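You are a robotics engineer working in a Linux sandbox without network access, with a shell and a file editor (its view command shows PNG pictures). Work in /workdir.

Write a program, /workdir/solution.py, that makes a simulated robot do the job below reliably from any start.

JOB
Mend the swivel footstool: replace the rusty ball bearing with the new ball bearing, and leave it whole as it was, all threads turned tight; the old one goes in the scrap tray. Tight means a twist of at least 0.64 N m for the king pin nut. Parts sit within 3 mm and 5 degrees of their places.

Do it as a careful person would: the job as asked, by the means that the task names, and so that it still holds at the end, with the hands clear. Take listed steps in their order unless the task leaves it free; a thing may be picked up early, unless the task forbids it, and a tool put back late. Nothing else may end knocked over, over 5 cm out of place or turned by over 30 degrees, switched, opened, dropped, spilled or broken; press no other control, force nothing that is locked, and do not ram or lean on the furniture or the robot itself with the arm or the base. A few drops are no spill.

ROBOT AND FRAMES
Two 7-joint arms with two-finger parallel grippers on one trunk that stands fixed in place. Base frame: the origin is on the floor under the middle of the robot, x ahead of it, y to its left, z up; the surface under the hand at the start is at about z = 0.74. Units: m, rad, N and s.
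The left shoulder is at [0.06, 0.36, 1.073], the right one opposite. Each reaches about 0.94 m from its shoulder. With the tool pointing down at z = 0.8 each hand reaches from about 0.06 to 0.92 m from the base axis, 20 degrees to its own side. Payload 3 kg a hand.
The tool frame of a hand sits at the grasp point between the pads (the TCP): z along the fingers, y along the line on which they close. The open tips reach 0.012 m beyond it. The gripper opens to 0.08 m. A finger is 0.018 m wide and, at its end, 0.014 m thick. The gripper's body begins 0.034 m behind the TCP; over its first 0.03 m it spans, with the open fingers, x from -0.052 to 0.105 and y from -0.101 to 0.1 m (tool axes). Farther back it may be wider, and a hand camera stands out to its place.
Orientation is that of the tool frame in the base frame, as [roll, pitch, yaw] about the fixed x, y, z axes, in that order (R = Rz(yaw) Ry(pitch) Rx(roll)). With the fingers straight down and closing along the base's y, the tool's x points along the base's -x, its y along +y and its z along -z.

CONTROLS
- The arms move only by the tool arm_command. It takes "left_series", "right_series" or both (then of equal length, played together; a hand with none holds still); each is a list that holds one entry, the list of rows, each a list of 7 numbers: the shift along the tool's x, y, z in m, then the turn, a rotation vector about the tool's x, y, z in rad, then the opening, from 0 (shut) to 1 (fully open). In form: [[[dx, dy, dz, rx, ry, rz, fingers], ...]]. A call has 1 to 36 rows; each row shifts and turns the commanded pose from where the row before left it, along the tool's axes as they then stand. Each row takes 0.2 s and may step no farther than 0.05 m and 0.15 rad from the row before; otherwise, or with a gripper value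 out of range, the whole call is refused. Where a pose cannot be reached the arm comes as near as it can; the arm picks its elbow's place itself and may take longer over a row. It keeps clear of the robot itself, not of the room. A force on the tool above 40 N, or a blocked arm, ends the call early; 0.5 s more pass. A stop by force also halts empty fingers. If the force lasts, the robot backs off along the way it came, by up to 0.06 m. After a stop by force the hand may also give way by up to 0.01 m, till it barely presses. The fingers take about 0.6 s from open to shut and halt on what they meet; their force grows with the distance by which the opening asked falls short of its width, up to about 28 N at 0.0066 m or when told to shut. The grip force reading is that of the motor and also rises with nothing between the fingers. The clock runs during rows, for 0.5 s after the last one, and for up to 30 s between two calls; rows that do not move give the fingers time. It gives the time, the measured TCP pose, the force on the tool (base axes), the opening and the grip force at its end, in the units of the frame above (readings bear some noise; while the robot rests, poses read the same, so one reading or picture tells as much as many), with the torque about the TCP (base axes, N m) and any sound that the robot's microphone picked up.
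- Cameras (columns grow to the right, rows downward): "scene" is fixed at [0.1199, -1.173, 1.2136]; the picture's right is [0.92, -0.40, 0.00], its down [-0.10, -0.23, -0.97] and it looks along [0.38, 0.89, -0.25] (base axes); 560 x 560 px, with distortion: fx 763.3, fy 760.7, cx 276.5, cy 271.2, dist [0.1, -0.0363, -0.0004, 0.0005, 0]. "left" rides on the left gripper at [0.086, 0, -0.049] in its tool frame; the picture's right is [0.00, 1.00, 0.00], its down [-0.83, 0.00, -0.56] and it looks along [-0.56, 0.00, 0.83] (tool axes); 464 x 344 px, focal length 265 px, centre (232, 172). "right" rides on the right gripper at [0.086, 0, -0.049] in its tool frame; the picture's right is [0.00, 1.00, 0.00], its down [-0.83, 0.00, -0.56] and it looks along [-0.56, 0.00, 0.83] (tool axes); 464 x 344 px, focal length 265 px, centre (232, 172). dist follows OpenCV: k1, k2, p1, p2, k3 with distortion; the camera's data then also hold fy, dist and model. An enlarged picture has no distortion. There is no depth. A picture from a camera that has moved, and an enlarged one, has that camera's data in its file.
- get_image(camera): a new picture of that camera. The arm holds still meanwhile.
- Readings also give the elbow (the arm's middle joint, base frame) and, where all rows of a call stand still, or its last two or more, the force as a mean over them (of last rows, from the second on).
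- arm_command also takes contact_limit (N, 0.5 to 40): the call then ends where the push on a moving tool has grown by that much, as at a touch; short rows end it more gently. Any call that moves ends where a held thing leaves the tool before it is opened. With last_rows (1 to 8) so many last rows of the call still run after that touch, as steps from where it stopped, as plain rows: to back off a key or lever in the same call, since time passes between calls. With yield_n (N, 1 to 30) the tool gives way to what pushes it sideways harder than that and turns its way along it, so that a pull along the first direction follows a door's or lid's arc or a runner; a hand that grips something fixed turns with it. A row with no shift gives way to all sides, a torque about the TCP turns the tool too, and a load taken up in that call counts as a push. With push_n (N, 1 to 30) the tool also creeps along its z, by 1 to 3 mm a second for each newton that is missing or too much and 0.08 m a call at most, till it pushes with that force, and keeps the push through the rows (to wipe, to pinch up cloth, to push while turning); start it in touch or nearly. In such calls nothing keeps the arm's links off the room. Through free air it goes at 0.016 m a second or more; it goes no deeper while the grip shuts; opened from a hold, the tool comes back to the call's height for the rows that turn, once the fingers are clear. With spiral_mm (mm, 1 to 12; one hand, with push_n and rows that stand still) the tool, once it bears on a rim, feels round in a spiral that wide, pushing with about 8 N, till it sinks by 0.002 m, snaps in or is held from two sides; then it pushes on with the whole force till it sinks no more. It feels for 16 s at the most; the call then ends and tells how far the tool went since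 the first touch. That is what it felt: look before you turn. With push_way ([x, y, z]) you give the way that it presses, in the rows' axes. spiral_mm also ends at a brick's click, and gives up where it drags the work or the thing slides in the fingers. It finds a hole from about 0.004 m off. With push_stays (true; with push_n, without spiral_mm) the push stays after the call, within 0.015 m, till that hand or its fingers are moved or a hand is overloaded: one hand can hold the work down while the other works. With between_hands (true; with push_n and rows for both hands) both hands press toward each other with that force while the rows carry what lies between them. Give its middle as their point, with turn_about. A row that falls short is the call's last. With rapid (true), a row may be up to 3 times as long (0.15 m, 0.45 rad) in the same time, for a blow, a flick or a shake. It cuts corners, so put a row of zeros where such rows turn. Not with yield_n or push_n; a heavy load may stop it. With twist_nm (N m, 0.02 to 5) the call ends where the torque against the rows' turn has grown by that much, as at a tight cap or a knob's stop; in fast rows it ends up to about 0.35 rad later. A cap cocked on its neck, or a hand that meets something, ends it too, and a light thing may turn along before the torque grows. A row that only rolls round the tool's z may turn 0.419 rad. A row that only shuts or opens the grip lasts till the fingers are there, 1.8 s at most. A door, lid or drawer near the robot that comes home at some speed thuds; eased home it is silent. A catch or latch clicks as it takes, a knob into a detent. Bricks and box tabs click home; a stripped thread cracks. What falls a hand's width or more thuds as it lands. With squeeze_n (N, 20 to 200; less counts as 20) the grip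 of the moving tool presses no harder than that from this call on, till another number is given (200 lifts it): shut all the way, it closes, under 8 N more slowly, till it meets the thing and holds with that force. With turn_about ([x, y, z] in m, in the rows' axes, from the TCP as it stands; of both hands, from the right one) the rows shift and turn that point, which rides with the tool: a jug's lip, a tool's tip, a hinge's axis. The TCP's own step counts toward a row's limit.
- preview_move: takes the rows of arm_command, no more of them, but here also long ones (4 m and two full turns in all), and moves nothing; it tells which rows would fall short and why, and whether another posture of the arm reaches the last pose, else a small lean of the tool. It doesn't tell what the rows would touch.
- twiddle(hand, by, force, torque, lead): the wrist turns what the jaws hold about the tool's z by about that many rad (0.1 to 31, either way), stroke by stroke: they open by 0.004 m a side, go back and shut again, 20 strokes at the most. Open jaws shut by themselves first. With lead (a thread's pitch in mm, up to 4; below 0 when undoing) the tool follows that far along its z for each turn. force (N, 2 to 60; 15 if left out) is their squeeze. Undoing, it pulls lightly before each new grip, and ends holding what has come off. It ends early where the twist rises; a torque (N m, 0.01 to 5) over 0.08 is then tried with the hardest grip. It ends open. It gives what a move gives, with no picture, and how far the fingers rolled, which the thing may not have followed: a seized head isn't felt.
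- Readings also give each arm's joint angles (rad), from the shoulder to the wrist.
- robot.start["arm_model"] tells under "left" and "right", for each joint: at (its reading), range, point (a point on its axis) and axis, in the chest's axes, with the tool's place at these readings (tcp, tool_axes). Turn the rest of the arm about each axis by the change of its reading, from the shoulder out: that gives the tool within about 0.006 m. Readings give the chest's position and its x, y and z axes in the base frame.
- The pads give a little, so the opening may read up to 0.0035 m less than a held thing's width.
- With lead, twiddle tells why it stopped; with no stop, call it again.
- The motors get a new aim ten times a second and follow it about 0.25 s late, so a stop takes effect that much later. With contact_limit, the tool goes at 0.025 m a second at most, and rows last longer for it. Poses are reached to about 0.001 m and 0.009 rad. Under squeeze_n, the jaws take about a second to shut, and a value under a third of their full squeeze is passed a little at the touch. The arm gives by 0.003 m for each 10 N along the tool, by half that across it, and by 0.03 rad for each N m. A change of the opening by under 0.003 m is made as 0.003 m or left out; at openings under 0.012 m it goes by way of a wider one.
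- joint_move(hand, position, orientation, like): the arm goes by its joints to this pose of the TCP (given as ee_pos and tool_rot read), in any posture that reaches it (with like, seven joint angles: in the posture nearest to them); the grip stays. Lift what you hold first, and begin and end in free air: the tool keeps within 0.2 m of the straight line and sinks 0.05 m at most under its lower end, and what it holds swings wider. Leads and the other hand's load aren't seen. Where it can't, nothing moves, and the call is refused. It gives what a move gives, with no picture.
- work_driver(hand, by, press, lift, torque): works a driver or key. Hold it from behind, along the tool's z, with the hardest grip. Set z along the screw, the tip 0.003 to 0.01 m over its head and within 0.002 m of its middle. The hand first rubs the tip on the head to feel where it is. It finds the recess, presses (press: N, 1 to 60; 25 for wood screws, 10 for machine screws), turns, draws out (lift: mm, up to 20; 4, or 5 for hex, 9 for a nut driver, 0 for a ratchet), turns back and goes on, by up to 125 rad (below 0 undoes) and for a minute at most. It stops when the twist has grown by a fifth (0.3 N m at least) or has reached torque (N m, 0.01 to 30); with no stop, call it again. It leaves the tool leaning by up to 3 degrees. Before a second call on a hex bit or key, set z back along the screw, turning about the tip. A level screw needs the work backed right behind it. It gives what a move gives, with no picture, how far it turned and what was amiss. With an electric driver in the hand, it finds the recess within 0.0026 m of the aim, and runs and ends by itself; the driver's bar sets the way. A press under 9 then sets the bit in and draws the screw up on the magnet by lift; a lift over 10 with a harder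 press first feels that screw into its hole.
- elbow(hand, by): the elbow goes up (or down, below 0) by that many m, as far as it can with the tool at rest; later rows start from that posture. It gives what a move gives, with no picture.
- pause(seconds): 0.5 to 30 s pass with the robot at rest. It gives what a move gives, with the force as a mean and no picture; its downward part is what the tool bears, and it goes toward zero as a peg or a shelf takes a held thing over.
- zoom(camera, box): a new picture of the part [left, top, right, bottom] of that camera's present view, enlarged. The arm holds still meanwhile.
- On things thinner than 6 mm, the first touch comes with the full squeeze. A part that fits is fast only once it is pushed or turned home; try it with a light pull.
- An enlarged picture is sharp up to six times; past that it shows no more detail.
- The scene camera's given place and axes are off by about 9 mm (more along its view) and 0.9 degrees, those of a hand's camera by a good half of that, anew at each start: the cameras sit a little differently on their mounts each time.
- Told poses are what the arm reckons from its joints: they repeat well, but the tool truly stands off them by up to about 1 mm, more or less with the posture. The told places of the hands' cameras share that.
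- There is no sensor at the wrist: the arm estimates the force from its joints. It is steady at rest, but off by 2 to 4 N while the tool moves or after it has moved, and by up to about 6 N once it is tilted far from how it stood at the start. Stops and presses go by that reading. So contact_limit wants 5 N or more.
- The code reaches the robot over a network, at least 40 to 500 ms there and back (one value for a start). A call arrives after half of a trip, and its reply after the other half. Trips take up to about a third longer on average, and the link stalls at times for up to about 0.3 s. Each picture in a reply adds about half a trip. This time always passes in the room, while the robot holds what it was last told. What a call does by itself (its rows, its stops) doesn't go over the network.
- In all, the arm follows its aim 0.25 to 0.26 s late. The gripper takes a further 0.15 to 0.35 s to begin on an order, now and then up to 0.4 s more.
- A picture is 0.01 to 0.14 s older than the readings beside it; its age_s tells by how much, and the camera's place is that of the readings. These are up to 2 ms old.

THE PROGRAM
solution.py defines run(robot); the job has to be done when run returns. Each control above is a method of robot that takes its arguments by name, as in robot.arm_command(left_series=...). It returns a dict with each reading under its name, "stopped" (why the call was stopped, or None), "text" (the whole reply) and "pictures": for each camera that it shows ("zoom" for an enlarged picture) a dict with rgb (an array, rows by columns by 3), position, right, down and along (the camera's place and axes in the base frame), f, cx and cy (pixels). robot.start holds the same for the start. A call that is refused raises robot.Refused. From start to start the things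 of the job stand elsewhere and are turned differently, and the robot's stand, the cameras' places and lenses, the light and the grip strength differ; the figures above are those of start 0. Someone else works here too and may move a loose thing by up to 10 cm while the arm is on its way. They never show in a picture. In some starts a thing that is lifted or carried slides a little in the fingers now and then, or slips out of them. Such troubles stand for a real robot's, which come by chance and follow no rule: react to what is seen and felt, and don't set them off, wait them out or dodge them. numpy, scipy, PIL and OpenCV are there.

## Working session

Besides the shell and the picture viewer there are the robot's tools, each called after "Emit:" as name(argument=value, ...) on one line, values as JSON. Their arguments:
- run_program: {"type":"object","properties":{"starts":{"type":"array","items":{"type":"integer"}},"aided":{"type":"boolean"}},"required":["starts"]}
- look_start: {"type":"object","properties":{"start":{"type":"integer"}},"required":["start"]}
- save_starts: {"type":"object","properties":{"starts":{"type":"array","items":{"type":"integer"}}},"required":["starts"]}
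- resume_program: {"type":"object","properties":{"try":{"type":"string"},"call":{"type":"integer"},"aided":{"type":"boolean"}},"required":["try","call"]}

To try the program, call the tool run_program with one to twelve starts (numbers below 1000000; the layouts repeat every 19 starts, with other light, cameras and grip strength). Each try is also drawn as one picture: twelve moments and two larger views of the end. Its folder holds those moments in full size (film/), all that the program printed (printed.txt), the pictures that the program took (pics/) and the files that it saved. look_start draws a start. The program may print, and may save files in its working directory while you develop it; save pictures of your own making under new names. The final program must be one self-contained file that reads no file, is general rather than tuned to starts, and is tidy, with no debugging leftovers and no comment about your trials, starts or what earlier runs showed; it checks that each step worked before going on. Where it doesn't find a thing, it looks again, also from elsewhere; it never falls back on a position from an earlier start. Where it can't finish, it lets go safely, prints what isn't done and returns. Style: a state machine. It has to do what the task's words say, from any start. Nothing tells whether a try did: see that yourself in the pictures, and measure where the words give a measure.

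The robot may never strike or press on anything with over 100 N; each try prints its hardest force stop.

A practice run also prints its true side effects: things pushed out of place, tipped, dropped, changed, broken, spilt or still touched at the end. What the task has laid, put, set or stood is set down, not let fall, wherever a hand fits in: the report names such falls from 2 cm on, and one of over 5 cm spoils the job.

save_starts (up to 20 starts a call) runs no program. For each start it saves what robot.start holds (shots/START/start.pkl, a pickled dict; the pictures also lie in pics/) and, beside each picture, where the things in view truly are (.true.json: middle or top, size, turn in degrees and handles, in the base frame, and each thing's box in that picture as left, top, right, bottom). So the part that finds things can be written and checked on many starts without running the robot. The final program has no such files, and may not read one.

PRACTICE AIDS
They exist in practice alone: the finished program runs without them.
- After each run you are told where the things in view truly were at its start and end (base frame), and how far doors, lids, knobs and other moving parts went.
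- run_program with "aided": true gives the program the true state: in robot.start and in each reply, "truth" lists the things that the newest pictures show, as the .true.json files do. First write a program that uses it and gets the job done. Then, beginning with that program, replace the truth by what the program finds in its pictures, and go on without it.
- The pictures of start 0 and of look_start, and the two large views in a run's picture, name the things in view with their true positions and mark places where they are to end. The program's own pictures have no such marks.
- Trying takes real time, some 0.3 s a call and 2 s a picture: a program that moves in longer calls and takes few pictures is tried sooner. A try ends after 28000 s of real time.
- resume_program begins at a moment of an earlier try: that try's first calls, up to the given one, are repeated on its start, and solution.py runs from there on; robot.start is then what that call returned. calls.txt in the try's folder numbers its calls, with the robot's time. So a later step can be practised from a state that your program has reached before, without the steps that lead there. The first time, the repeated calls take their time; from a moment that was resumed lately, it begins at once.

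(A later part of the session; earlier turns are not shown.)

```bash
cd /workdir && wc -l src/*.py && cat build.sh && cat src/p0_head.py src/p1_*.py
```

```text
   82 src/p0_head.py
  181 src/p1_shapes.py
  217 src/p2_vision.py
  172 src/p3_arm.py
   58 src/p4_table.py
  575 src/p5_bench.py
  637 src/p6_job.py
 1922 total
#!/bin/bash
# ./build.sh [extra]  -> development build; ./build.sh final -> clean build
cd /workdir
if [ "$1" = final ]; then cat src/p[0-9]*.py | grep -v '#dbg$' > solution.py
else cat src/p[0-9]*.py dev/dbg.py $1 > solution.py; fi
python3 -m py_compile solution.py
"""Mend the swivel footstool: swap its rusty ball bearing for the new one.

The left hand does the work on the stool. The right hand steadies the stool
against the spanner and carries what lies out of the left hand's reach. Things
are found by matching their outlines in the pictures of the hand cameras.

Poses are 4x4 matrices. A thing's frame lies in the middle of its top face. A
hand's frame lies at its TCP, z toward the wrist and x away from its camera.
"""
import math
from collections import namedtuple
from itertools import product, takewhile
from math import pi, radians

import cv2
import numpy as np
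from scipy.ndimage import gaussian_filter1d
from scipy.spatial import KDTree
from scipy.spatial.transform import Rotation


# ---------------------------------------------------------------- poses

def pose(x=0.0, y=0.0, z=0.0, yaw=0.0, pitch=0.0):
    cos, sin, cos_pitch, sin_pitch = math.cos(yaw), math.sin(yaw), math.cos(pitch), math.sin(pitch)
    return np.array([[cos * cos_pitch, -sin, cos * sin_pitch, x], [sin * cos_pitch, cos, sin * sin_pitch, y],
                     [-sin_pitch, 0.0, cos_pitch, z], [0.0, 0.0, 0.0, 1.0]])


def from_twist(twist):
    """The pose of a shift followed by a rotation vector."""
    matrix = np.eye(4)
    matrix[:3, :3] = Rotation.from_rotvec(twist[3:]).as_matrix()
    matrix[:3, 3] = twist[:3]
    return matrix


def to_twist(matrix):
    return np.r_[matrix[:3, 3], Rotation.from_matrix(matrix[:3, :3]).as_rotvec()]


def inverse(matrix):
    return np.linalg.inv(matrix)


def transform(matrix, points):
    return np.asarray(points, float) @ matrix[:3, :3].T + matrix[:3, 3]


def raised(matrix, height):
    return pose(z=height) @ matrix


def yaw_of(matrix):
    return math.atan2(matrix[1, 0] - matrix[0, 1], matrix[0, 0] + matrix[1, 1])


def tilt_of(matrix):
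    return math.acos(np.clip(matrix[2, 2], -1.0, 1.0))


def level(matrix):
    return pose(*matrix[:3, 3], yaw_of(matrix))


def wrap(angle, period=2 * pi):
    return (angle + period / 2) % period - period / 2


def distance(a, b):
    """The horizontal distance between two poses."""
    return float(np.linalg.norm(a[:2, 3] - b[:2, 3]))


def angle_between(a, b):
    return math.acos(np.clip(((a[:3, :3] * b[:3, :3]).sum() - 1) / 2, -1.0, 1.0))


def bearing_to(origin, point):
    return math.atan2(point[1] - origin[1], point[0] - origin[0])


# ---------------------------------------------------------------- shapes

Outline = namedtuple("Outline", "points tangents walls slack")
FINGER_SECTIONS = ([(-0.001, -0.013), (0.015, -0.013), (0.017, 0.012), (-0.001, 0.012)],
                   [(-0.001, 0.012), (0.017, 0.008), (0.045, 0.035), (0.0, 0.035)])


def line(start, end, count, z=0.0):
    start, end = np.array([*start, z]), np.array([*end, z])
    points = start + np.linspace(0.08, 0.92, count)[:, None] * (end - start)
    return points, np.tile((end - start) / np.linalg.norm(end - start), (count, 1)), np.zeros((count, 3))


def arc(radius, count, centre=(0, 0), degrees=(0, 360), z=0.0):
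    angles = np.radians(np.interp(np.arange(count) + 0.5, [0, count], degrees))
    cos, sin, zero = np.cos(angles), np.sin(angles), np.zeros(count)
    points = np.stack([centre[0] + radius * cos, centre[1] + radius * sin, zero + z], 1)
    return points, np.stack([-sin, cos, zero], 1), np.zeros((count, 3))


def lower_edge(curve, depth):
    """The foot of the wall under a curve that runs anticlockwise round a thing."""
    points, tangents, _ = curve
    return points - [0, 0, depth], tangents, np.cross(tangents, [0, 0, 1])


def moved(curves, matrix):
    turn = matrix[:3, :3].T
    return [(transform(matrix, points), tangents @ turn, walls @ turn) for points, tangents, walls in curves]


def repeated(curves, times):
    return [curve for k in range(times) for curve in moved(curves, pose(yaw=2 * pi * k / times))]


def outline(curves, slack=0.3):
    """Joins curves drawn in millimetres; slack is how far the true edges may stray from them."""
    points, tangents, walls = (np.vstack(column) for column in zip(*curves))
    return Outline(points / 1000, tangents, walls, slack / 1000)


def slot(y):
    return [line((-33, y - 14), (27.7, y - 14), 14), line((-33, y + 14), (27.7, y + 14), 14),
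            line((-40, y - 7), (-40, y + 7), 5),
            arc(7, 3, (-33, y + 7), (90, 180)), arc(7, 3, (-33, y - 7), (180, 270)),
            arc(12.3, 5, (27.7, y + 1.7), (0, 90)), arc(12.3, 5, (27.7, y - 1.7), (270, 360))]


SLOTS = outline(slot(29) + slot(-29))
SEAT = outline(slot(29) + slot(-29) + [arc(115, 110, z=-2)], slack=2.0)
NUT_FLAT = line((8.63, -5), (8.63, 5), 8)
NUT = outline(repeated([NUT_FLAT, lower_edge(NUT_FLAT, 8.15)], 6) + [arc(5.33, 24)], slack=0.2)
PIN = outline([arc(4, 28), lower_edge(arc(5, 28), 2.2), lower_edge(arc(5, 28), 8)], slack=0.2)
FEET = outline(repeated([line((70, -13), (140, -13), 10), line((140, -13), (140, 13), 4),
                         line((140, 13), (70, 13), 10)], 4), slack=1.5)
JAW_TURN = radians(16)
JAW_CURVES = moved([line((-5, 8.9), (13.7, 8.9), 14), line((-5, -8.9), (13.7, -8.9), 14),
                    line((-9.3, 1.5), (-5, 8.9), 5), line((-9.3, -1.5), (-5, -8.9), 5),
                    arc(19.3, 42, (-1.85, 0), (50, 310))], pose(yaw=JAW_TURN))
JAW = outline(JAW_CURVES, slack=0.4)
SHANK = [line((x0, side * w0 - 2.3), (x1, side * w1 - 2.3), count, z=-2) for side in (-1, 1)
         for x0, w0, x1, w1, count in ((-165, 7.6, -100, 8.2, 16), (-100, 8.2, -40, 9, 14), (-40, 9, -22, 11.2, 5))]
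SPANNER = outline(JAW_CURVES + SHANK + [arc(14, 22, (-185, -2.3), z=4), arc(9.8, 16, (-185, -2.3), z=4)], slack=1.0)
TRAY_SIDES = [line((-60, -50), (60, -50), 16), line((60, -50), (60, 50), 14)]
TRAY = outline(repeated(TRAY_SIDES + [lower_edge(side, 25) for side in TRAY_SIDES]
                        + [line((-57, -47), (57, -47), 16), line((57, -47), (57, 47), 14)], 2), slack=1.0)


def disc(radius, bore, thickness):
    rim = arc(radius, 56)
    return outline([rim, lower_edge(rim, thickness), arc(bore, 28)])


BEARING = disc(25, 6.5, 7.5)
RING = disc(28, 6.5, 9)
CROSS_EDGES = [line((12, -12), (90, -12), 16), line((90, -12), (90, 12), 5), line((90, 12), (12, 12), 16)]
CROSS = outline(repeated(CROSS_EDGES + [lower_edge(edge, 8) for edge in CROSS_EDGES] + [arc(4.5, 12, (75, 0))], 4)
                + [arc(6.6, 16)], slack=0.4)


MIRROR = np.diag([1.0, -1.0, 1.0, 1.0])

# The base's feet, gussets, column and cup, as points under the top of the king pin.
BASE_BODY = outline(repeated([line((15, y), (145, y), 22, -114) for y in (-13, 0, 13)]
                             + [line((15, 0), (15 + reach, 0), 5, -55 - 1.2 * reach) for reach in range(5, 50, 8)], 4)
                    + [arc(17, 12, z=z) for z in range(-140, -40, 15)] + [arc(31, 28, z=z) for z in (-48, -36)]).points


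def carried(shape, matrix):
    """An outline as it lies in another frame."""
    return Outline(*moved([shape[:3]], matrix)[0], shape.slack)


def surroundings(shape, place, margin):
    """Points that frame an outline, with a margin all round."""
    points = transform(place, shape.points)
    return np.vstack([points + [dx, dy, 0] for dx in (-margin, margin) for dy in (-margin, margin)])


class Thing:
    """A thing of the job: its shape, how it is held, and where it is thought to be.

    height:    of its top face over the table it lies on
    cell:      the grid on which its outline is matched from close by
    period:    the turn after which it looks the same, 0 if it is round
    footprint: discs (x, radius) that cover it and the open fingers round it
    grips:     poses of the hand in its frame; width is what the fingers then span
    standoff:  how far over a grip the hand must be to see all of it
    seated:    the height of its top face over the king pin's top, on the stool
    tumbles:   how it may lie after a fall: its tilt, and which of its sides is down, in degrees
    """

    def __init__(self, name, shape, height, cell, period, footprint, grips=(), width=0.0, standoff=0.06,
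                 seated=None, detail=None, tumbles=()):
        self.name, self.shape, self.height, self.cell, self.period = name, shape, height, cell, period
        self.footprint, self.grips, self.width, self.standoff = footprint, grips, width, standoff
        self.seated, self.detail, self.tumbles = seated, detail or shape, list(tumbles)
        self.place = self.last_seen = self.home = None
        self.on_stool = False
        self.failed_grips = []

    def lose(self, last_seen):
        self.place, self.last_seen = None, last_seen

    def points(self):
        return transform(self.place, self.shape.points)

    def turn_step(self, cell):
        """A turn that is small enough for matching on this grid."""
        points, tangents = self.shape.points - self.shape.points.mean(0), self.shape.tangents
        return 1.6 * cell / max(np.abs((points * tangents).sum(1)).max(), 5 * cell)

    def turns(self, cell, span=None):
        """The turns to try in matching, over the span or all round."""
        if not self.period:
            return [0.0]
        step = self.turn_step(cell)
        if span is None:
            return list(np.arange(0, self.period, step))
        count = math.ceil(span / step)
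        return list(np.arange(-count, count + 1) * step)

    def flat_rests(self, cell):
        """Its poses when it lies flat on a surface at height 0."""
        return [pose(z=self.height, yaw=turn) for turn in self.turns(cell)]

    def tipped_rests(self, cell):
        """Its poses when it leans or stands on edge on a surface at height 0."""
        rests = []
        for tilt, side in np.radians(self.tumbles):
            tipped = pose(pitch=tilt) @ pose(yaw=side)
            height = self.height * tipped[2, 2] - transform(tipped, self.shape.points * [1, 1, 0])[:, 2].min()
            rests += [pose(z=height, yaw=yaw) @ tipped for yaw in np.arange(0, 2 * pi, self.turn_step(cell))]
        return rests

    def alike(self, place):
        """The poses in which the thing lies just as it does in this one."""
        step = {0: pi / 12, pi / 3: pi / 3}.get(self.period, 2 * pi)
        return [place @ pose(yaw=k * step) for k in range(round(2 * pi / step))]


class Spanner(Thing):
    """The spanner, whose jaw points to the other side when it has fallen on its back."""

    def __init__(self):
        super().__init__("spanner", SPANNER, 0.0064, 0.0015, 2 * pi,
                         [(0, 0.035), (-0.08, 0.045), (-0.13, 0.035), (-0.18, 0.03)],
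                         grips=[pose(-0.082, -0.0023, 0.007, pi)], width=0.018, standoff=0.12, detail=JAW,
                         tumbles=[*product((10, 22), (0, 180)), *product((45, 90), (90, 270))])
        self.jaw_turn = JAW_TURN

    def turn_over(self):
        self.shape, self.detail = carried(self.shape, MIRROR), carried(self.detail, MIRROR)
        self.grips, self.jaw_turn = [MIRROR @ self.grips[0] @ MIRROR], -self.jaw_turn

    def balance(self, droop):
        """Moves the grip along the shank, toward the end that has sunk."""
        along = np.clip(self.grips[0][0, 3] - math.copysign(0.005, droop), -0.092, -0.072)
        self.grips = [pose(along, *self.grips[0][1:3, 3], pi)]
```

```bash
cd /workdir && cat src/p2_*.py
```

```text
# ---------------------------------------------------------------- vision

def camera_pose(picture):
    axes = np.stack([picture["right"], picture["down"], picture["along"]], 1)
    left, _, right = np.linalg.svd(axes)
    matrix = np.eye(4)
    matrix[:3, :3] = left @ right
    matrix[:3, 3] = picture["position"]
    return matrix


class Camera:
    """A hand camera: its told place on the hand and the correction found for it."""

    def __init__(self, picture, hand):
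        self.on_hand = inverse(hand) @ camera_pose(picture)
        self.mount = self.expected_mount = np.zeros(6)
        self.mount_spread = np.array([0.004] * 3 + [0.008] * 3)
        self.calibrated = False
        self.table_tints = []
        self.focal = picture["f"]
        self.centre = np.array([picture["cx"], picture["cy"]])
        self.size = np.array(picture["rgb"].shape[1::-1])

    def zoom_box(self, hand, points):
        """The part of the view that shows these points, or None for all of it."""
        local = transform(inverse(hand @ self.on_hand @ from_twist(self.mount)), points)
        pixels = self.centre + self.focal * local[:, :2] / np.maximum(local[:, 2:], 0.01)
        low, high = np.clip([pixels.min(0), pixels.max(0)], 0, self.size)
        share = max(((high - low) / self.size).max(), 1 / 6)
        if share > 0.85:
            return None
        extent = np.ceil(self.size * share)
        corner = np.clip(np.round((low + high - extent) / 2), 0, self.size - extent)
        return [int(value) for value in (*corner, *(corner + extent))]


class View:
    """One picture of a hand camera."""

    def __init__(self, picture, camera, opening):
        self.image = np.asarray(picture["rgb"], np.float32)
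        self.camera = camera
        self.told = camera_pose(picture)
        self.hand = self.told @ inverse(camera.on_hand)
        self.focal = picture["f"]
        self.centre = np.array([picture["cx"], picture["cy"]])
        self.open_sight = np.ones(self.image.shape[:2], np.uint8)
        self.open_sight[[0, -1]] = self.open_sight[:, [0, -1]] = 0
        for side in (-1, 1):
            for section in FINGER_SECTIONS:
                corners = [(x, side * (opening / 2 + y), z) for y, z in section for x in (-0.011, 0.011)]
                pixels = self.project(transform(self.hand, corners))
                cv2.fillConvexPoly(self.open_sight, cv2.convexHull(pixels.astype(np.int32)), 0)

    def pose(self, mount=None):
        return self.told @ from_twist(self.camera.mount if mount is None else mount)

    def project(self, points, mount=None):
        local = transform(inverse(self.pose(mount)), points)
        return self.centre + self.focal * local[..., :2] / np.maximum(local[..., 2:], 1e-3)

    def at_height(self, point, height):
        """Where the line of sight through the point is at this height."""
        eye = self.pose()[:3, 3]
        return eye + (point - eye) * (height - eye[2]) / (point[2] - eye[2])

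    def pixel_size(self, point):
        return np.linalg.norm(point - self.pose()[:3, 3], axis=-1) / self.focal

    def in_sight(self, pixels):
        height, width = self.open_sight.shape
        column = np.clip(pixels[..., 0], 0, width - 1).astype(int)
        row = np.clip(pixels[..., 1], 0, height - 1).astype(int)
        return self.open_sight[row, column] > 0

    def sample(self, pixels, image=None):
        """The colours at an array of pixels of any shape."""
        flat = np.clip(pixels.reshape(len(pixels), -1, 2) - 0.5, -5, 5000).astype(np.float32)
        colours = cv2.remap(self.image if image is None else image, flat[..., 0], flat[..., 1],
                            cv2.INTER_LINEAR, borderMode=cv2.BORDER_REPLICATE)
        return colours.reshape(*pixels.shape[:-1], 3)

    def smoothed(self, point, cell):
        return cv2.GaussianBlur(self.image, (0, 0), max(0.5, 0.45 * cell / self.pixel_size(point)))

    def facing(self, outline, place):
        """The points and tangents of an outline that are not hidden by its own walls."""
        eye = transform(inverse(place), self.pose()[:3, 3])
        rays = eye - outline.points
        shown = (rays * outline.walls).sum(1) >= 0.1 * np.linalg.norm(rays, axis=1) * outline.walls.any(1)
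        return outline.points[shown], outline.tangents[shown]


def edge_field(image):
    """Edge direction (as a doubled angle) weighted by a strength that saturates at 1."""
    image = cv2.GaussianBlur(image, (0, 0), 0.7)
    gx = cv2.Sobel(image, cv2.CV_32F, 1, 0, scale=1 / 8)
    gy = cv2.Sobel(image, cv2.CV_32F, 0, 1, scale=1 / 8)
    xx, yy, xy = (cv2.transform(product, np.full((1, 3), 1 / 3)) for product in (gx * gx, gy * gy, gx * gy))
    strength = np.sqrt(xx + yy) + 1e-3
    return np.dstack([xx - yy, 2 * xy]) / (strength * (strength + 4.0))[..., None]


def match(view, outline, guesses, reach, cell):
    """Slides the outline sideways round each guess; gives (score, pose), best first."""
    eye, middle = view.pose()[:3, 3], transform(guesses[0], outline.points.mean(0))
    depth, steps = eye[2] - middle[2], int(reach / cell)
    drawings = []
    for guess in guesses:
        points, tangents = view.facing(outline, guess)
        rays = transform(guess, [points, points + 1e-4 * tangents]) - eye
        if rays[..., 2].max() < -0.012:
            here, ahead = rays[..., :2] * depth / -rays[..., 2:]
            doubled = 2 * np.arctan2(*(ahead - here).T[::-1])
            drawings.append((np.round(here / cell).astype(int), doubled, guess, -rays[..., 2].mean() / depth))
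    if not drawings:
        return []
    every = np.vstack([drawing[0] for drawing in drawings])
    low, high = every.min(0) - steps - 2, every.max(0) + steps + 3
    x, y = np.meshgrid(*(eye[axis] + np.arange(low[axis], high[axis]) * cell for axis in (0, 1)))
    pixels = view.project(np.dstack([x, y, np.full_like(x, middle[2])]))
    field = edge_field(view.sample(pixels, view.smoothed(middle, cell))) * view.in_sight(pixels)[..., None]
    found = []
    for cells, doubled, guess, scale in drawings:
        corner, (width, height) = cells.min(0), np.ptp(cells, axis=0) + 1
        template = np.zeros((height, width, 2), np.float32)
        np.add.at(template, tuple((cells - corner).T[::-1]), -np.stack([np.cos(doubled), np.sin(doubled)], 1))
        left, top = corner - steps - low
        window = field[top:top + height + 2 * steps, left:left + width + 2 * steps]
        scores = cv2.matchTemplate(window, template, cv2.TM_CCORR) / len(cells)
        for _ in range(1 if steps < 30 else 2):
            _, score, _, peak = cv2.minMaxLoc(scores)
            slid = guess.copy()
            slid[:2, 3] += np.subtract(peak, steps) * cell * scale
            found.append((score, slid))
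            cv2.circle(scores, peak, 8, -1.0, -1)
    return sorted(found, key=lambda item: -item[0])


Edges = namedtuple("Edges", "view points pixels normals noise quality")


def find_edges(view, outline, place, reach):
    """The edge nearest to each point of the outline, sought across it as far as reach."""
    points, tangents = view.facing(outline, place)
    pixels = view.project(transform(place, points))
    seen = view.in_sight(pixels)
    points, tangents, pixels = points[seen], tangents[seen], pixels[seen]
    if len(points) < 8:
        return Edges(view, points, pixels, pixels, np.ones(len(points)), 0.0)
    along = view.project(transform(place, points + 1e-4 * tangents)) - pixels
    along /= np.linalg.norm(along, axis=1, keepdims=True)
    normals = along[:, ::-1] * [1, -1]
    size = view.pixel_size(transform(place, points))
    reach = max(2.0, reach / np.median(size))
    offsets = np.arange(-reach - 3, reach + 3.01, 0.5)
    strip = view.sample(pixels[:, None, None] + offsets[:, None, None] * normals[:, None, None]
                        + np.array([-2.0, 0.0, 2.0])[:, None] * along[:, None, None])
    slope = np.linalg.norm(gaussian_filter1d(strip.mean(2), 1.6, axis=1, order=1), axis=2) * 2 / math.sqrt(3)
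    peaks = (slope >= np.roll(slope, 1, 1)) & (slope >= np.roll(slope, -1, 1)) & (np.abs(offsets) <= reach)
    worth = peaks * slope / (slope + 10.0) * np.exp(-0.5 * (offsets / (0.7 * reach)) ** 2)
    index, best = np.arange(len(points)), np.clip(worth.argmax(1), 1, len(offsets) - 2)
    before, peak, after = (slope[index, best + step] for step in (-1, 0, 1))
    shift = offsets[best] + 0.25 * (before - after) / np.minimum(before - 2 * peak + after, -1e-6)
    sideways = np.linalg.norm(strip[index, best, 2] - strip[index, best, 0], axis=1) / 4 / math.sqrt(3)
    good = peaks[index, best] & (peak > 1.5) & (sideways < 0.5 * peak)
    close = np.abs(shift) < np.maximum(0.8, outline.slack / size)
    quality = (good * close * np.minimum(peak / 4, 1)).sum() / max(len(points), 0.5 * len(seen))
    return Edges(view, points[good], (pixels + shift[:, None] * normals)[good], normals[good],
                 np.hypot(0.3, 0.3 * outline.slack / size[good]), quality)


def solve(edge_sets, place, expected, spread, softness=1.0, camera=None):
    """The pose that lays the outline on its edges; with a camera, also that camera's mount."""
    state = to_twist(inverse(expected) @ place)
    prior, spread = np.zeros(6), np.asarray(spread, float)
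    if camera:
        state, prior = np.r_[state, camera.mount], np.r_[prior, camera.expected_mount]
        spread = np.r_[spread, camera.mount_spread]

    def misfit(values):
        trial, mount = expected @ from_twist(values[:6]), values[6:] if camera else None
        return np.concatenate([
            ((e.view.project(transform(trial, e.points), mount) - e.pixels) * e.normals).sum(1) / e.noise
            for e in edge_sets])

    for _ in range(4):
        errors = misfit(state)
        slopes = np.stack([(misfit(state + step) - errors) / 1e-6 for step in np.eye(len(state)) * 1e-6], 1)
        weighted = slopes.T * 0.25 / (1 + (errors / (1.5 * softness)) ** 2)
        state = state - np.linalg.solve(weighted @ slopes + np.diag(spread ** -2.0),
                                        weighted @ errors + (state - prior) * spread ** -2.0)
    if camera:
        camera.mount = state[6:]
    return expected @ from_twist(state[:6])


Sighting = namedtuple("Sighting", "place quality edges")


def refine(view, outline, place, cell, spread):
    """Fits the outline closely, from a pose that is right to about a cell."""
    expected = place
    for reach, softness in ((2.5, 4.0), (1.5, 2.0), (1.0, 1.0), (0.6, 1.0)):
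        place = solve([find_edges(view, outline, place, reach * cell)], place, expected, spread, softness)
    edges = find_edges(view, outline, place, 0.6 * cell)
    return Sighting(place, edges.quality, edges)


def locate(view, outline, guesses, reach, cell, spread, tries=4):
    """The best close fit of the outline round the guesses."""
    fits = [refine(view, outline, place, cell, spread)
            for _, place in match(view, outline, guesses, reach, cell)[:tries]]
    return max(fits, key=lambda fit: fit.quality, default=Sighting(guesses[0], 0.0, None))
```

```bash
cd /workdir && cat src/p3_*.py src/p4_*.py
```

```text
# ---------------------------------------------------------------- arms

class Setback(Exception):
    """A step went wrong in a way that a fresh attempt may mend."""


class Lost(Setback):
    """The thing in hand has slipped out of the fingers."""


class Arm:
    """One arm with its gripper and camera."""

    TOOL_AXES = np.array([-1.0, 1.0, -1.0])
    WRIST_BEHIND, WRIST_ASIDE = 0.207, 0.088
    FULL_OPENING = 0.08

    def __init__(self, robot, side, team):
        start = robot.start
        model = start["arm_model"][side]
        self.robot, self.side, self.team = robot, side, team
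        self.shoulder = start["chest position"] + np.array(model["point"][1]) @ np.array(start["chest axes"])
        self.roll_sense = np.sign(model["axis"][6][2])
        self.roll_range = np.sort(np.array(model["range"][6]) * self.roll_sense)
        self.read(start)
        self.aim = self.pose
        self.opening = self.FULL_OPENING
        self.camera = Camera(start["pictures"][side], self.pose)
        self.load = self.held = self.taken = None
        self.midline = 0.0
        team.append(self)

    def read(self, reply):
        side = self.side
        self.pose = pose(*reply[f"{side}_ee_pos"])
        self.pose[:3, :3] = Rotation.from_euler("xyz", reply[f"{side}_tool_rot"]).as_matrix() * self.TOOL_AXES
        self.force = np.array(reply[f"{side}_contact_force"])
        self.torque = np.array(reply[f"{side}_ft_torque"])
        self.width = reply[f"{side}_gripper_width"]
        self.squeeze = reply[f"{side}_grip_force"]
        self.last_joint = reply[f"{side}_joint angles"][6] * self.roll_sense
        self.elbow = np.array(reply[f"{side}_elbow"])

    def take_reply(self, reply):
        """Takes in the readings of both arms; a stop sets every aim to the measured pose."""
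        DBG.reply = reply  #dbg
        for arm in self.team:
            arm.read(reply)
            if reply["stopped"]:
                arm.aim = arm.pose
        if reply["stopped"] and "as much as was asked" not in reply["stopped"]: log(self.side, "STOP", reply["stopped"][:150], fmt(self.pose), self.force)  #dbg
        if abs(self.elbow_aside()) > 0.085: log("ELBOW", self.side, "%.3f" % self.elbow_aside(), fmt(self.pose), reply[self.side + "_joint angles"])  #dbg
        if self.load and self.width < self.load.width - 0.008:
            lost, self.load = self.load, None
            lost.lose(self.pose)
            lost.on_stool = False
            self.aim = self.pose
            raise Lost(f"the {lost.name} slipped out of the fingers")
        return reply["stopped"]

    def roll(self, hand, near=None):
        """The wrist's last joint at this pose, as the hand's turn away from the arm's direction."""
        near = self.roll_range.mean() if near is None else near
        return near + wrap(yaw_of(hand) - bearing_to(self.shoulder, hand[:3, 3]) - near)

    def stretch(self, hand):
        """How far the wrist is from the shoulder at this pose."""
        axis = hand[:3, 2]
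        span = hand[:3, 3] + self.WRIST_BEHIND * axis - self.shoulder
        along = span @ axis
        return math.hypot(along, np.linalg.norm(span - along * axis) - self.WRIST_ASIDE)

    def reaches(self, hand, stretch=0.70, margin=0.12):
        low, high = self.roll_range
        return 0.27 < self.stretch(hand) < stretch and low + margin < self.roll(hand) < high - margin

    def elbow_aside(self):
        """How far the elbow stands to the left of the upright plane through shoulder and wrist."""
        wrist = transform(self.pose, (0, 0, self.WRIST_BEHIND))
        return (self.elbow - self.shoulder) @ pose(yaw=bearing_to(self.shoulder, wrist))[:3, 1]

    def raise_elbow(self):
        """Brings the elbow back on top if it has swung out, where it could meet the room."""
        if abs(self.elbow_aside()) > 0.12:
            self.take_reply(self.robot.elbow(hand=self.side, by=0.3))
            self.aim = self.pose

    def gripping(self, place, grip):
        """The pose at which the fingers, whose middle lies a little off the TCP, close evenly."""
        return place @ grip @ pose(y=-self.midline)

    def short_of(self, hand):
        """How far the hand has yet to go along its axis to this pose."""
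        return (self.pose - hand)[:3, 3] @ hand[:3, 2]

    def route(self, goal, step):
        """Poses on a straight way to the goal, turning the way that the wrist allows."""
        first = self.roll(self.aim, self.last_joint)
        last = self.roll(goal, first) if abs(self.roll(goal, first) - first) < 0.2 else self.roll(goal)
        ends = []
        for hand, roll in ((self.aim, first), (goal, last)):
            yaw = bearing_to(self.shoulder, hand[:3, 3]) + roll
            ends.append(np.r_[hand[:3, 3], yaw, to_twist(pose(yaw=-yaw) @ hand)[3:]])
        change = ends[1] - ends[0]
        turn = abs(change[3]) + np.linalg.norm(change[4:])
        count = max(1, math.ceil(max(np.linalg.norm(change[:3]) / step, turn / 0.14)))
        stops = (ends[0] + change * k / count for k in range(1, count + 1))
        return [pose(*stop[:4]) @ from_twist(np.r_[0, 0, 0, stop[4:]]) for stop in stops]

    def play(self, poses, **options):
        """Runs through the poses; gives the reason if the robot stopped on the way."""
        poses = [*poses, poses[-1]]
        for first in range(0, len(poses), 36):
            rows = []
            for hand in poses[first:first + 36]:
                twist = to_twist(inverse(self.aim) @ hand) * np.tile(self.TOOL_AXES, 2)
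                rows.append([*twist.tolist(), self.opening / self.FULL_OPENING])
                self.aim = hand
            stopped = self.take_reply(self.robot.arm_command(**{f"{self.side}_series": [rows]}, **options))
            if "out of reach" in DBG.reply["text"]: log("REACH", self.side, fmt(self.aim), fmt(self.pose), [v for k, v in DBG.reply.items() if "out of reach" in k])  #dbg
            if stopped:
                return stopped
            miss = to_twist(inverse(self.aim) @ self.pose)
            give = np.linalg.norm(self.force) / 1200
            if np.linalg.norm(miss[:3]) > 0.015 + give or np.linalg.norm(miss[3:]) > 0.1:
                log("SHORT", self.side, fmt(self.aim), fmt(self.pose), DBG.reply[self.side + "_joint angles"])  #dbg
                self.aim = self.pose
                raise Setback(f"the {self.side} arm fell short of its way")
        return None

    def go(self, goal, step=None):
        """Moves through free air."""
        stopped = self.play(self.route(goal, step or (0.03 if self.load else 0.045)))
        if stopped:
            raise Setback(f"the {self.side} arm was stopped: {stopped}")

    def settle(self, goal, within=0.0004):
        """Goes to the goal and works off the error that the arm is left with."""
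        self.go(goal)
        for _ in range(5):
            miss = to_twist(inverse(self.pose) @ goal)
            if np.linalg.norm(miss[:3]) < within and np.linalg.norm(miss[3:]) < 0.01:
                break
            self.go(self.aim @ from_twist(0.8 * miss))

    def feel(self, shift, limit=6.0, step=0.002):
        """Shifts the hand slowly; tells whether it touched something on the way."""
        return bool(self.play(self.route(pose(*shift) @ self.aim, step), contact_limit=limit))

    def feel_to(self, height, limit=6.0, step=0.002):
        return self.feel((0, 0, height - self.pose[2, 3]), limit, step)

    def set_fingers(self, opening):
        self.opening = float(np.clip(opening, 0.0, self.FULL_OPENING))
        self.play([self.aim] * 2)

    def look(self, points=None):
        """A picture of the hand camera, enlarged on the given points where that helps."""
        return self.look_into(None if points is None else self.camera.zoom_box(self.pose, points))

    def look_into(self, box):
        """A picture of this part of the view, taken again if the hand had not yet come to rest."""
        for _ in range(3):
            before = self.pose
            reply = self.robot.zoom(camera=self.side, box=box) if box else self.robot.get_image(camera=self.side)
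            DBG.picture(reply, self)  #dbg
            self.take_reply(reply)
            if np.linalg.norm((self.pose - before)[:3, 3]) < 0.0008:
                break
        return View(reply["pictures"]["zoom" if box else self.side], self.camera, self.width)


# ---------------------------------------------------------------- the table

TABLE = 0.74


def tint(colours):
    """Colour without brightness: log red and log blue over green."""
    logs = np.log(np.asarray(colours, np.float32) + 8.0)
    return logs[..., ::2] - logs[..., 1:2]


class TableMap:
    """Where the table has been seen to be bare, and where only low things lie on it."""

    CELL = 0.005

    def __init__(self):
        x, y = np.meshgrid(np.arange(0.1, 1.2, self.CELL), np.arange(-0.7, 0.9, self.CELL), indexing="ij")
        self.points = np.dstack([x, y, np.full_like(x, TABLE)])
        self.bare, self.low = np.zeros((2, *x.shape), bool)

    def add(self, view):
        """Marks the large even patch that has the colour most common in this view."""
        pixels = view.project(self.points)
        seen = view.in_sight(pixels)
        colours = cv2.medianBlur(view.sample(pixels, cv2.medianBlur(view.image, 5)), 3)
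        tints = tint(colours)
        counts, reds, blues = np.histogram2d(*tints[seen].T, bins=40, range=[[-1, 1], [-1, 1]])
        counts = cv2.GaussianBlur(counts, (0, 0), 1.0) * (blues[None, :-1] > reds[:-1, None] + 0.08)
        red, blue = np.unravel_index(counts.argmax(), counts.shape)
        alike = np.linalg.norm(tints - [reds[red] + 0.025, blues[blue] + 0.025], axis=2) < 0.19
        logs = np.log(colours + 8.0)
        contrast = cv2.morphologyEx(logs, cv2.MORPH_GRADIENT, np.ones((3, 3))).max(2)
        _, patches = cv2.connectedComponents((seen & alike & (contrast < 0.12)).astype(np.uint8), connectivity=4)
        sizes = np.bincount(patches[patches > 0], minlength=2)
        patch = (patches == sizes.argmax()) & (patches > 0)
        if patch.any():
            view.camera.table_tints.append(np.median(tints[patch], axis=0))
        self.bare |= cv2.morphologyEx(patch.astype(np.uint8), cv2.MORPH_CLOSE, np.ones((5, 5))) > 0

    def within(self, centre, radius):
        return np.linalg.norm(self.points[..., :2] - centre[:2], axis=2) < radius

    def under(self, thing, margin=0.0):
        return np.any([self.within(transform(thing.place, (x, 0, 0)), radius + margin)
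                       for x, radius in thing.footprint], axis=0)

    def clearance(self, free):
        """A function that gives the distance from points to the nearest cell that is not free."""
        distances = cv2.distanceTransform(free.astype(np.uint8), cv2.DIST_L2, 5) * self.CELL

        def at(points):
            cells = np.round((np.asarray(points)[..., :2] - self.points[0, 0, :2]) / self.CELL).astype(int)
            cells = np.clip(cells, 0, np.array(free.shape) - 1)
            return distances[cells[..., 0], cells[..., 1]]
        return at
```

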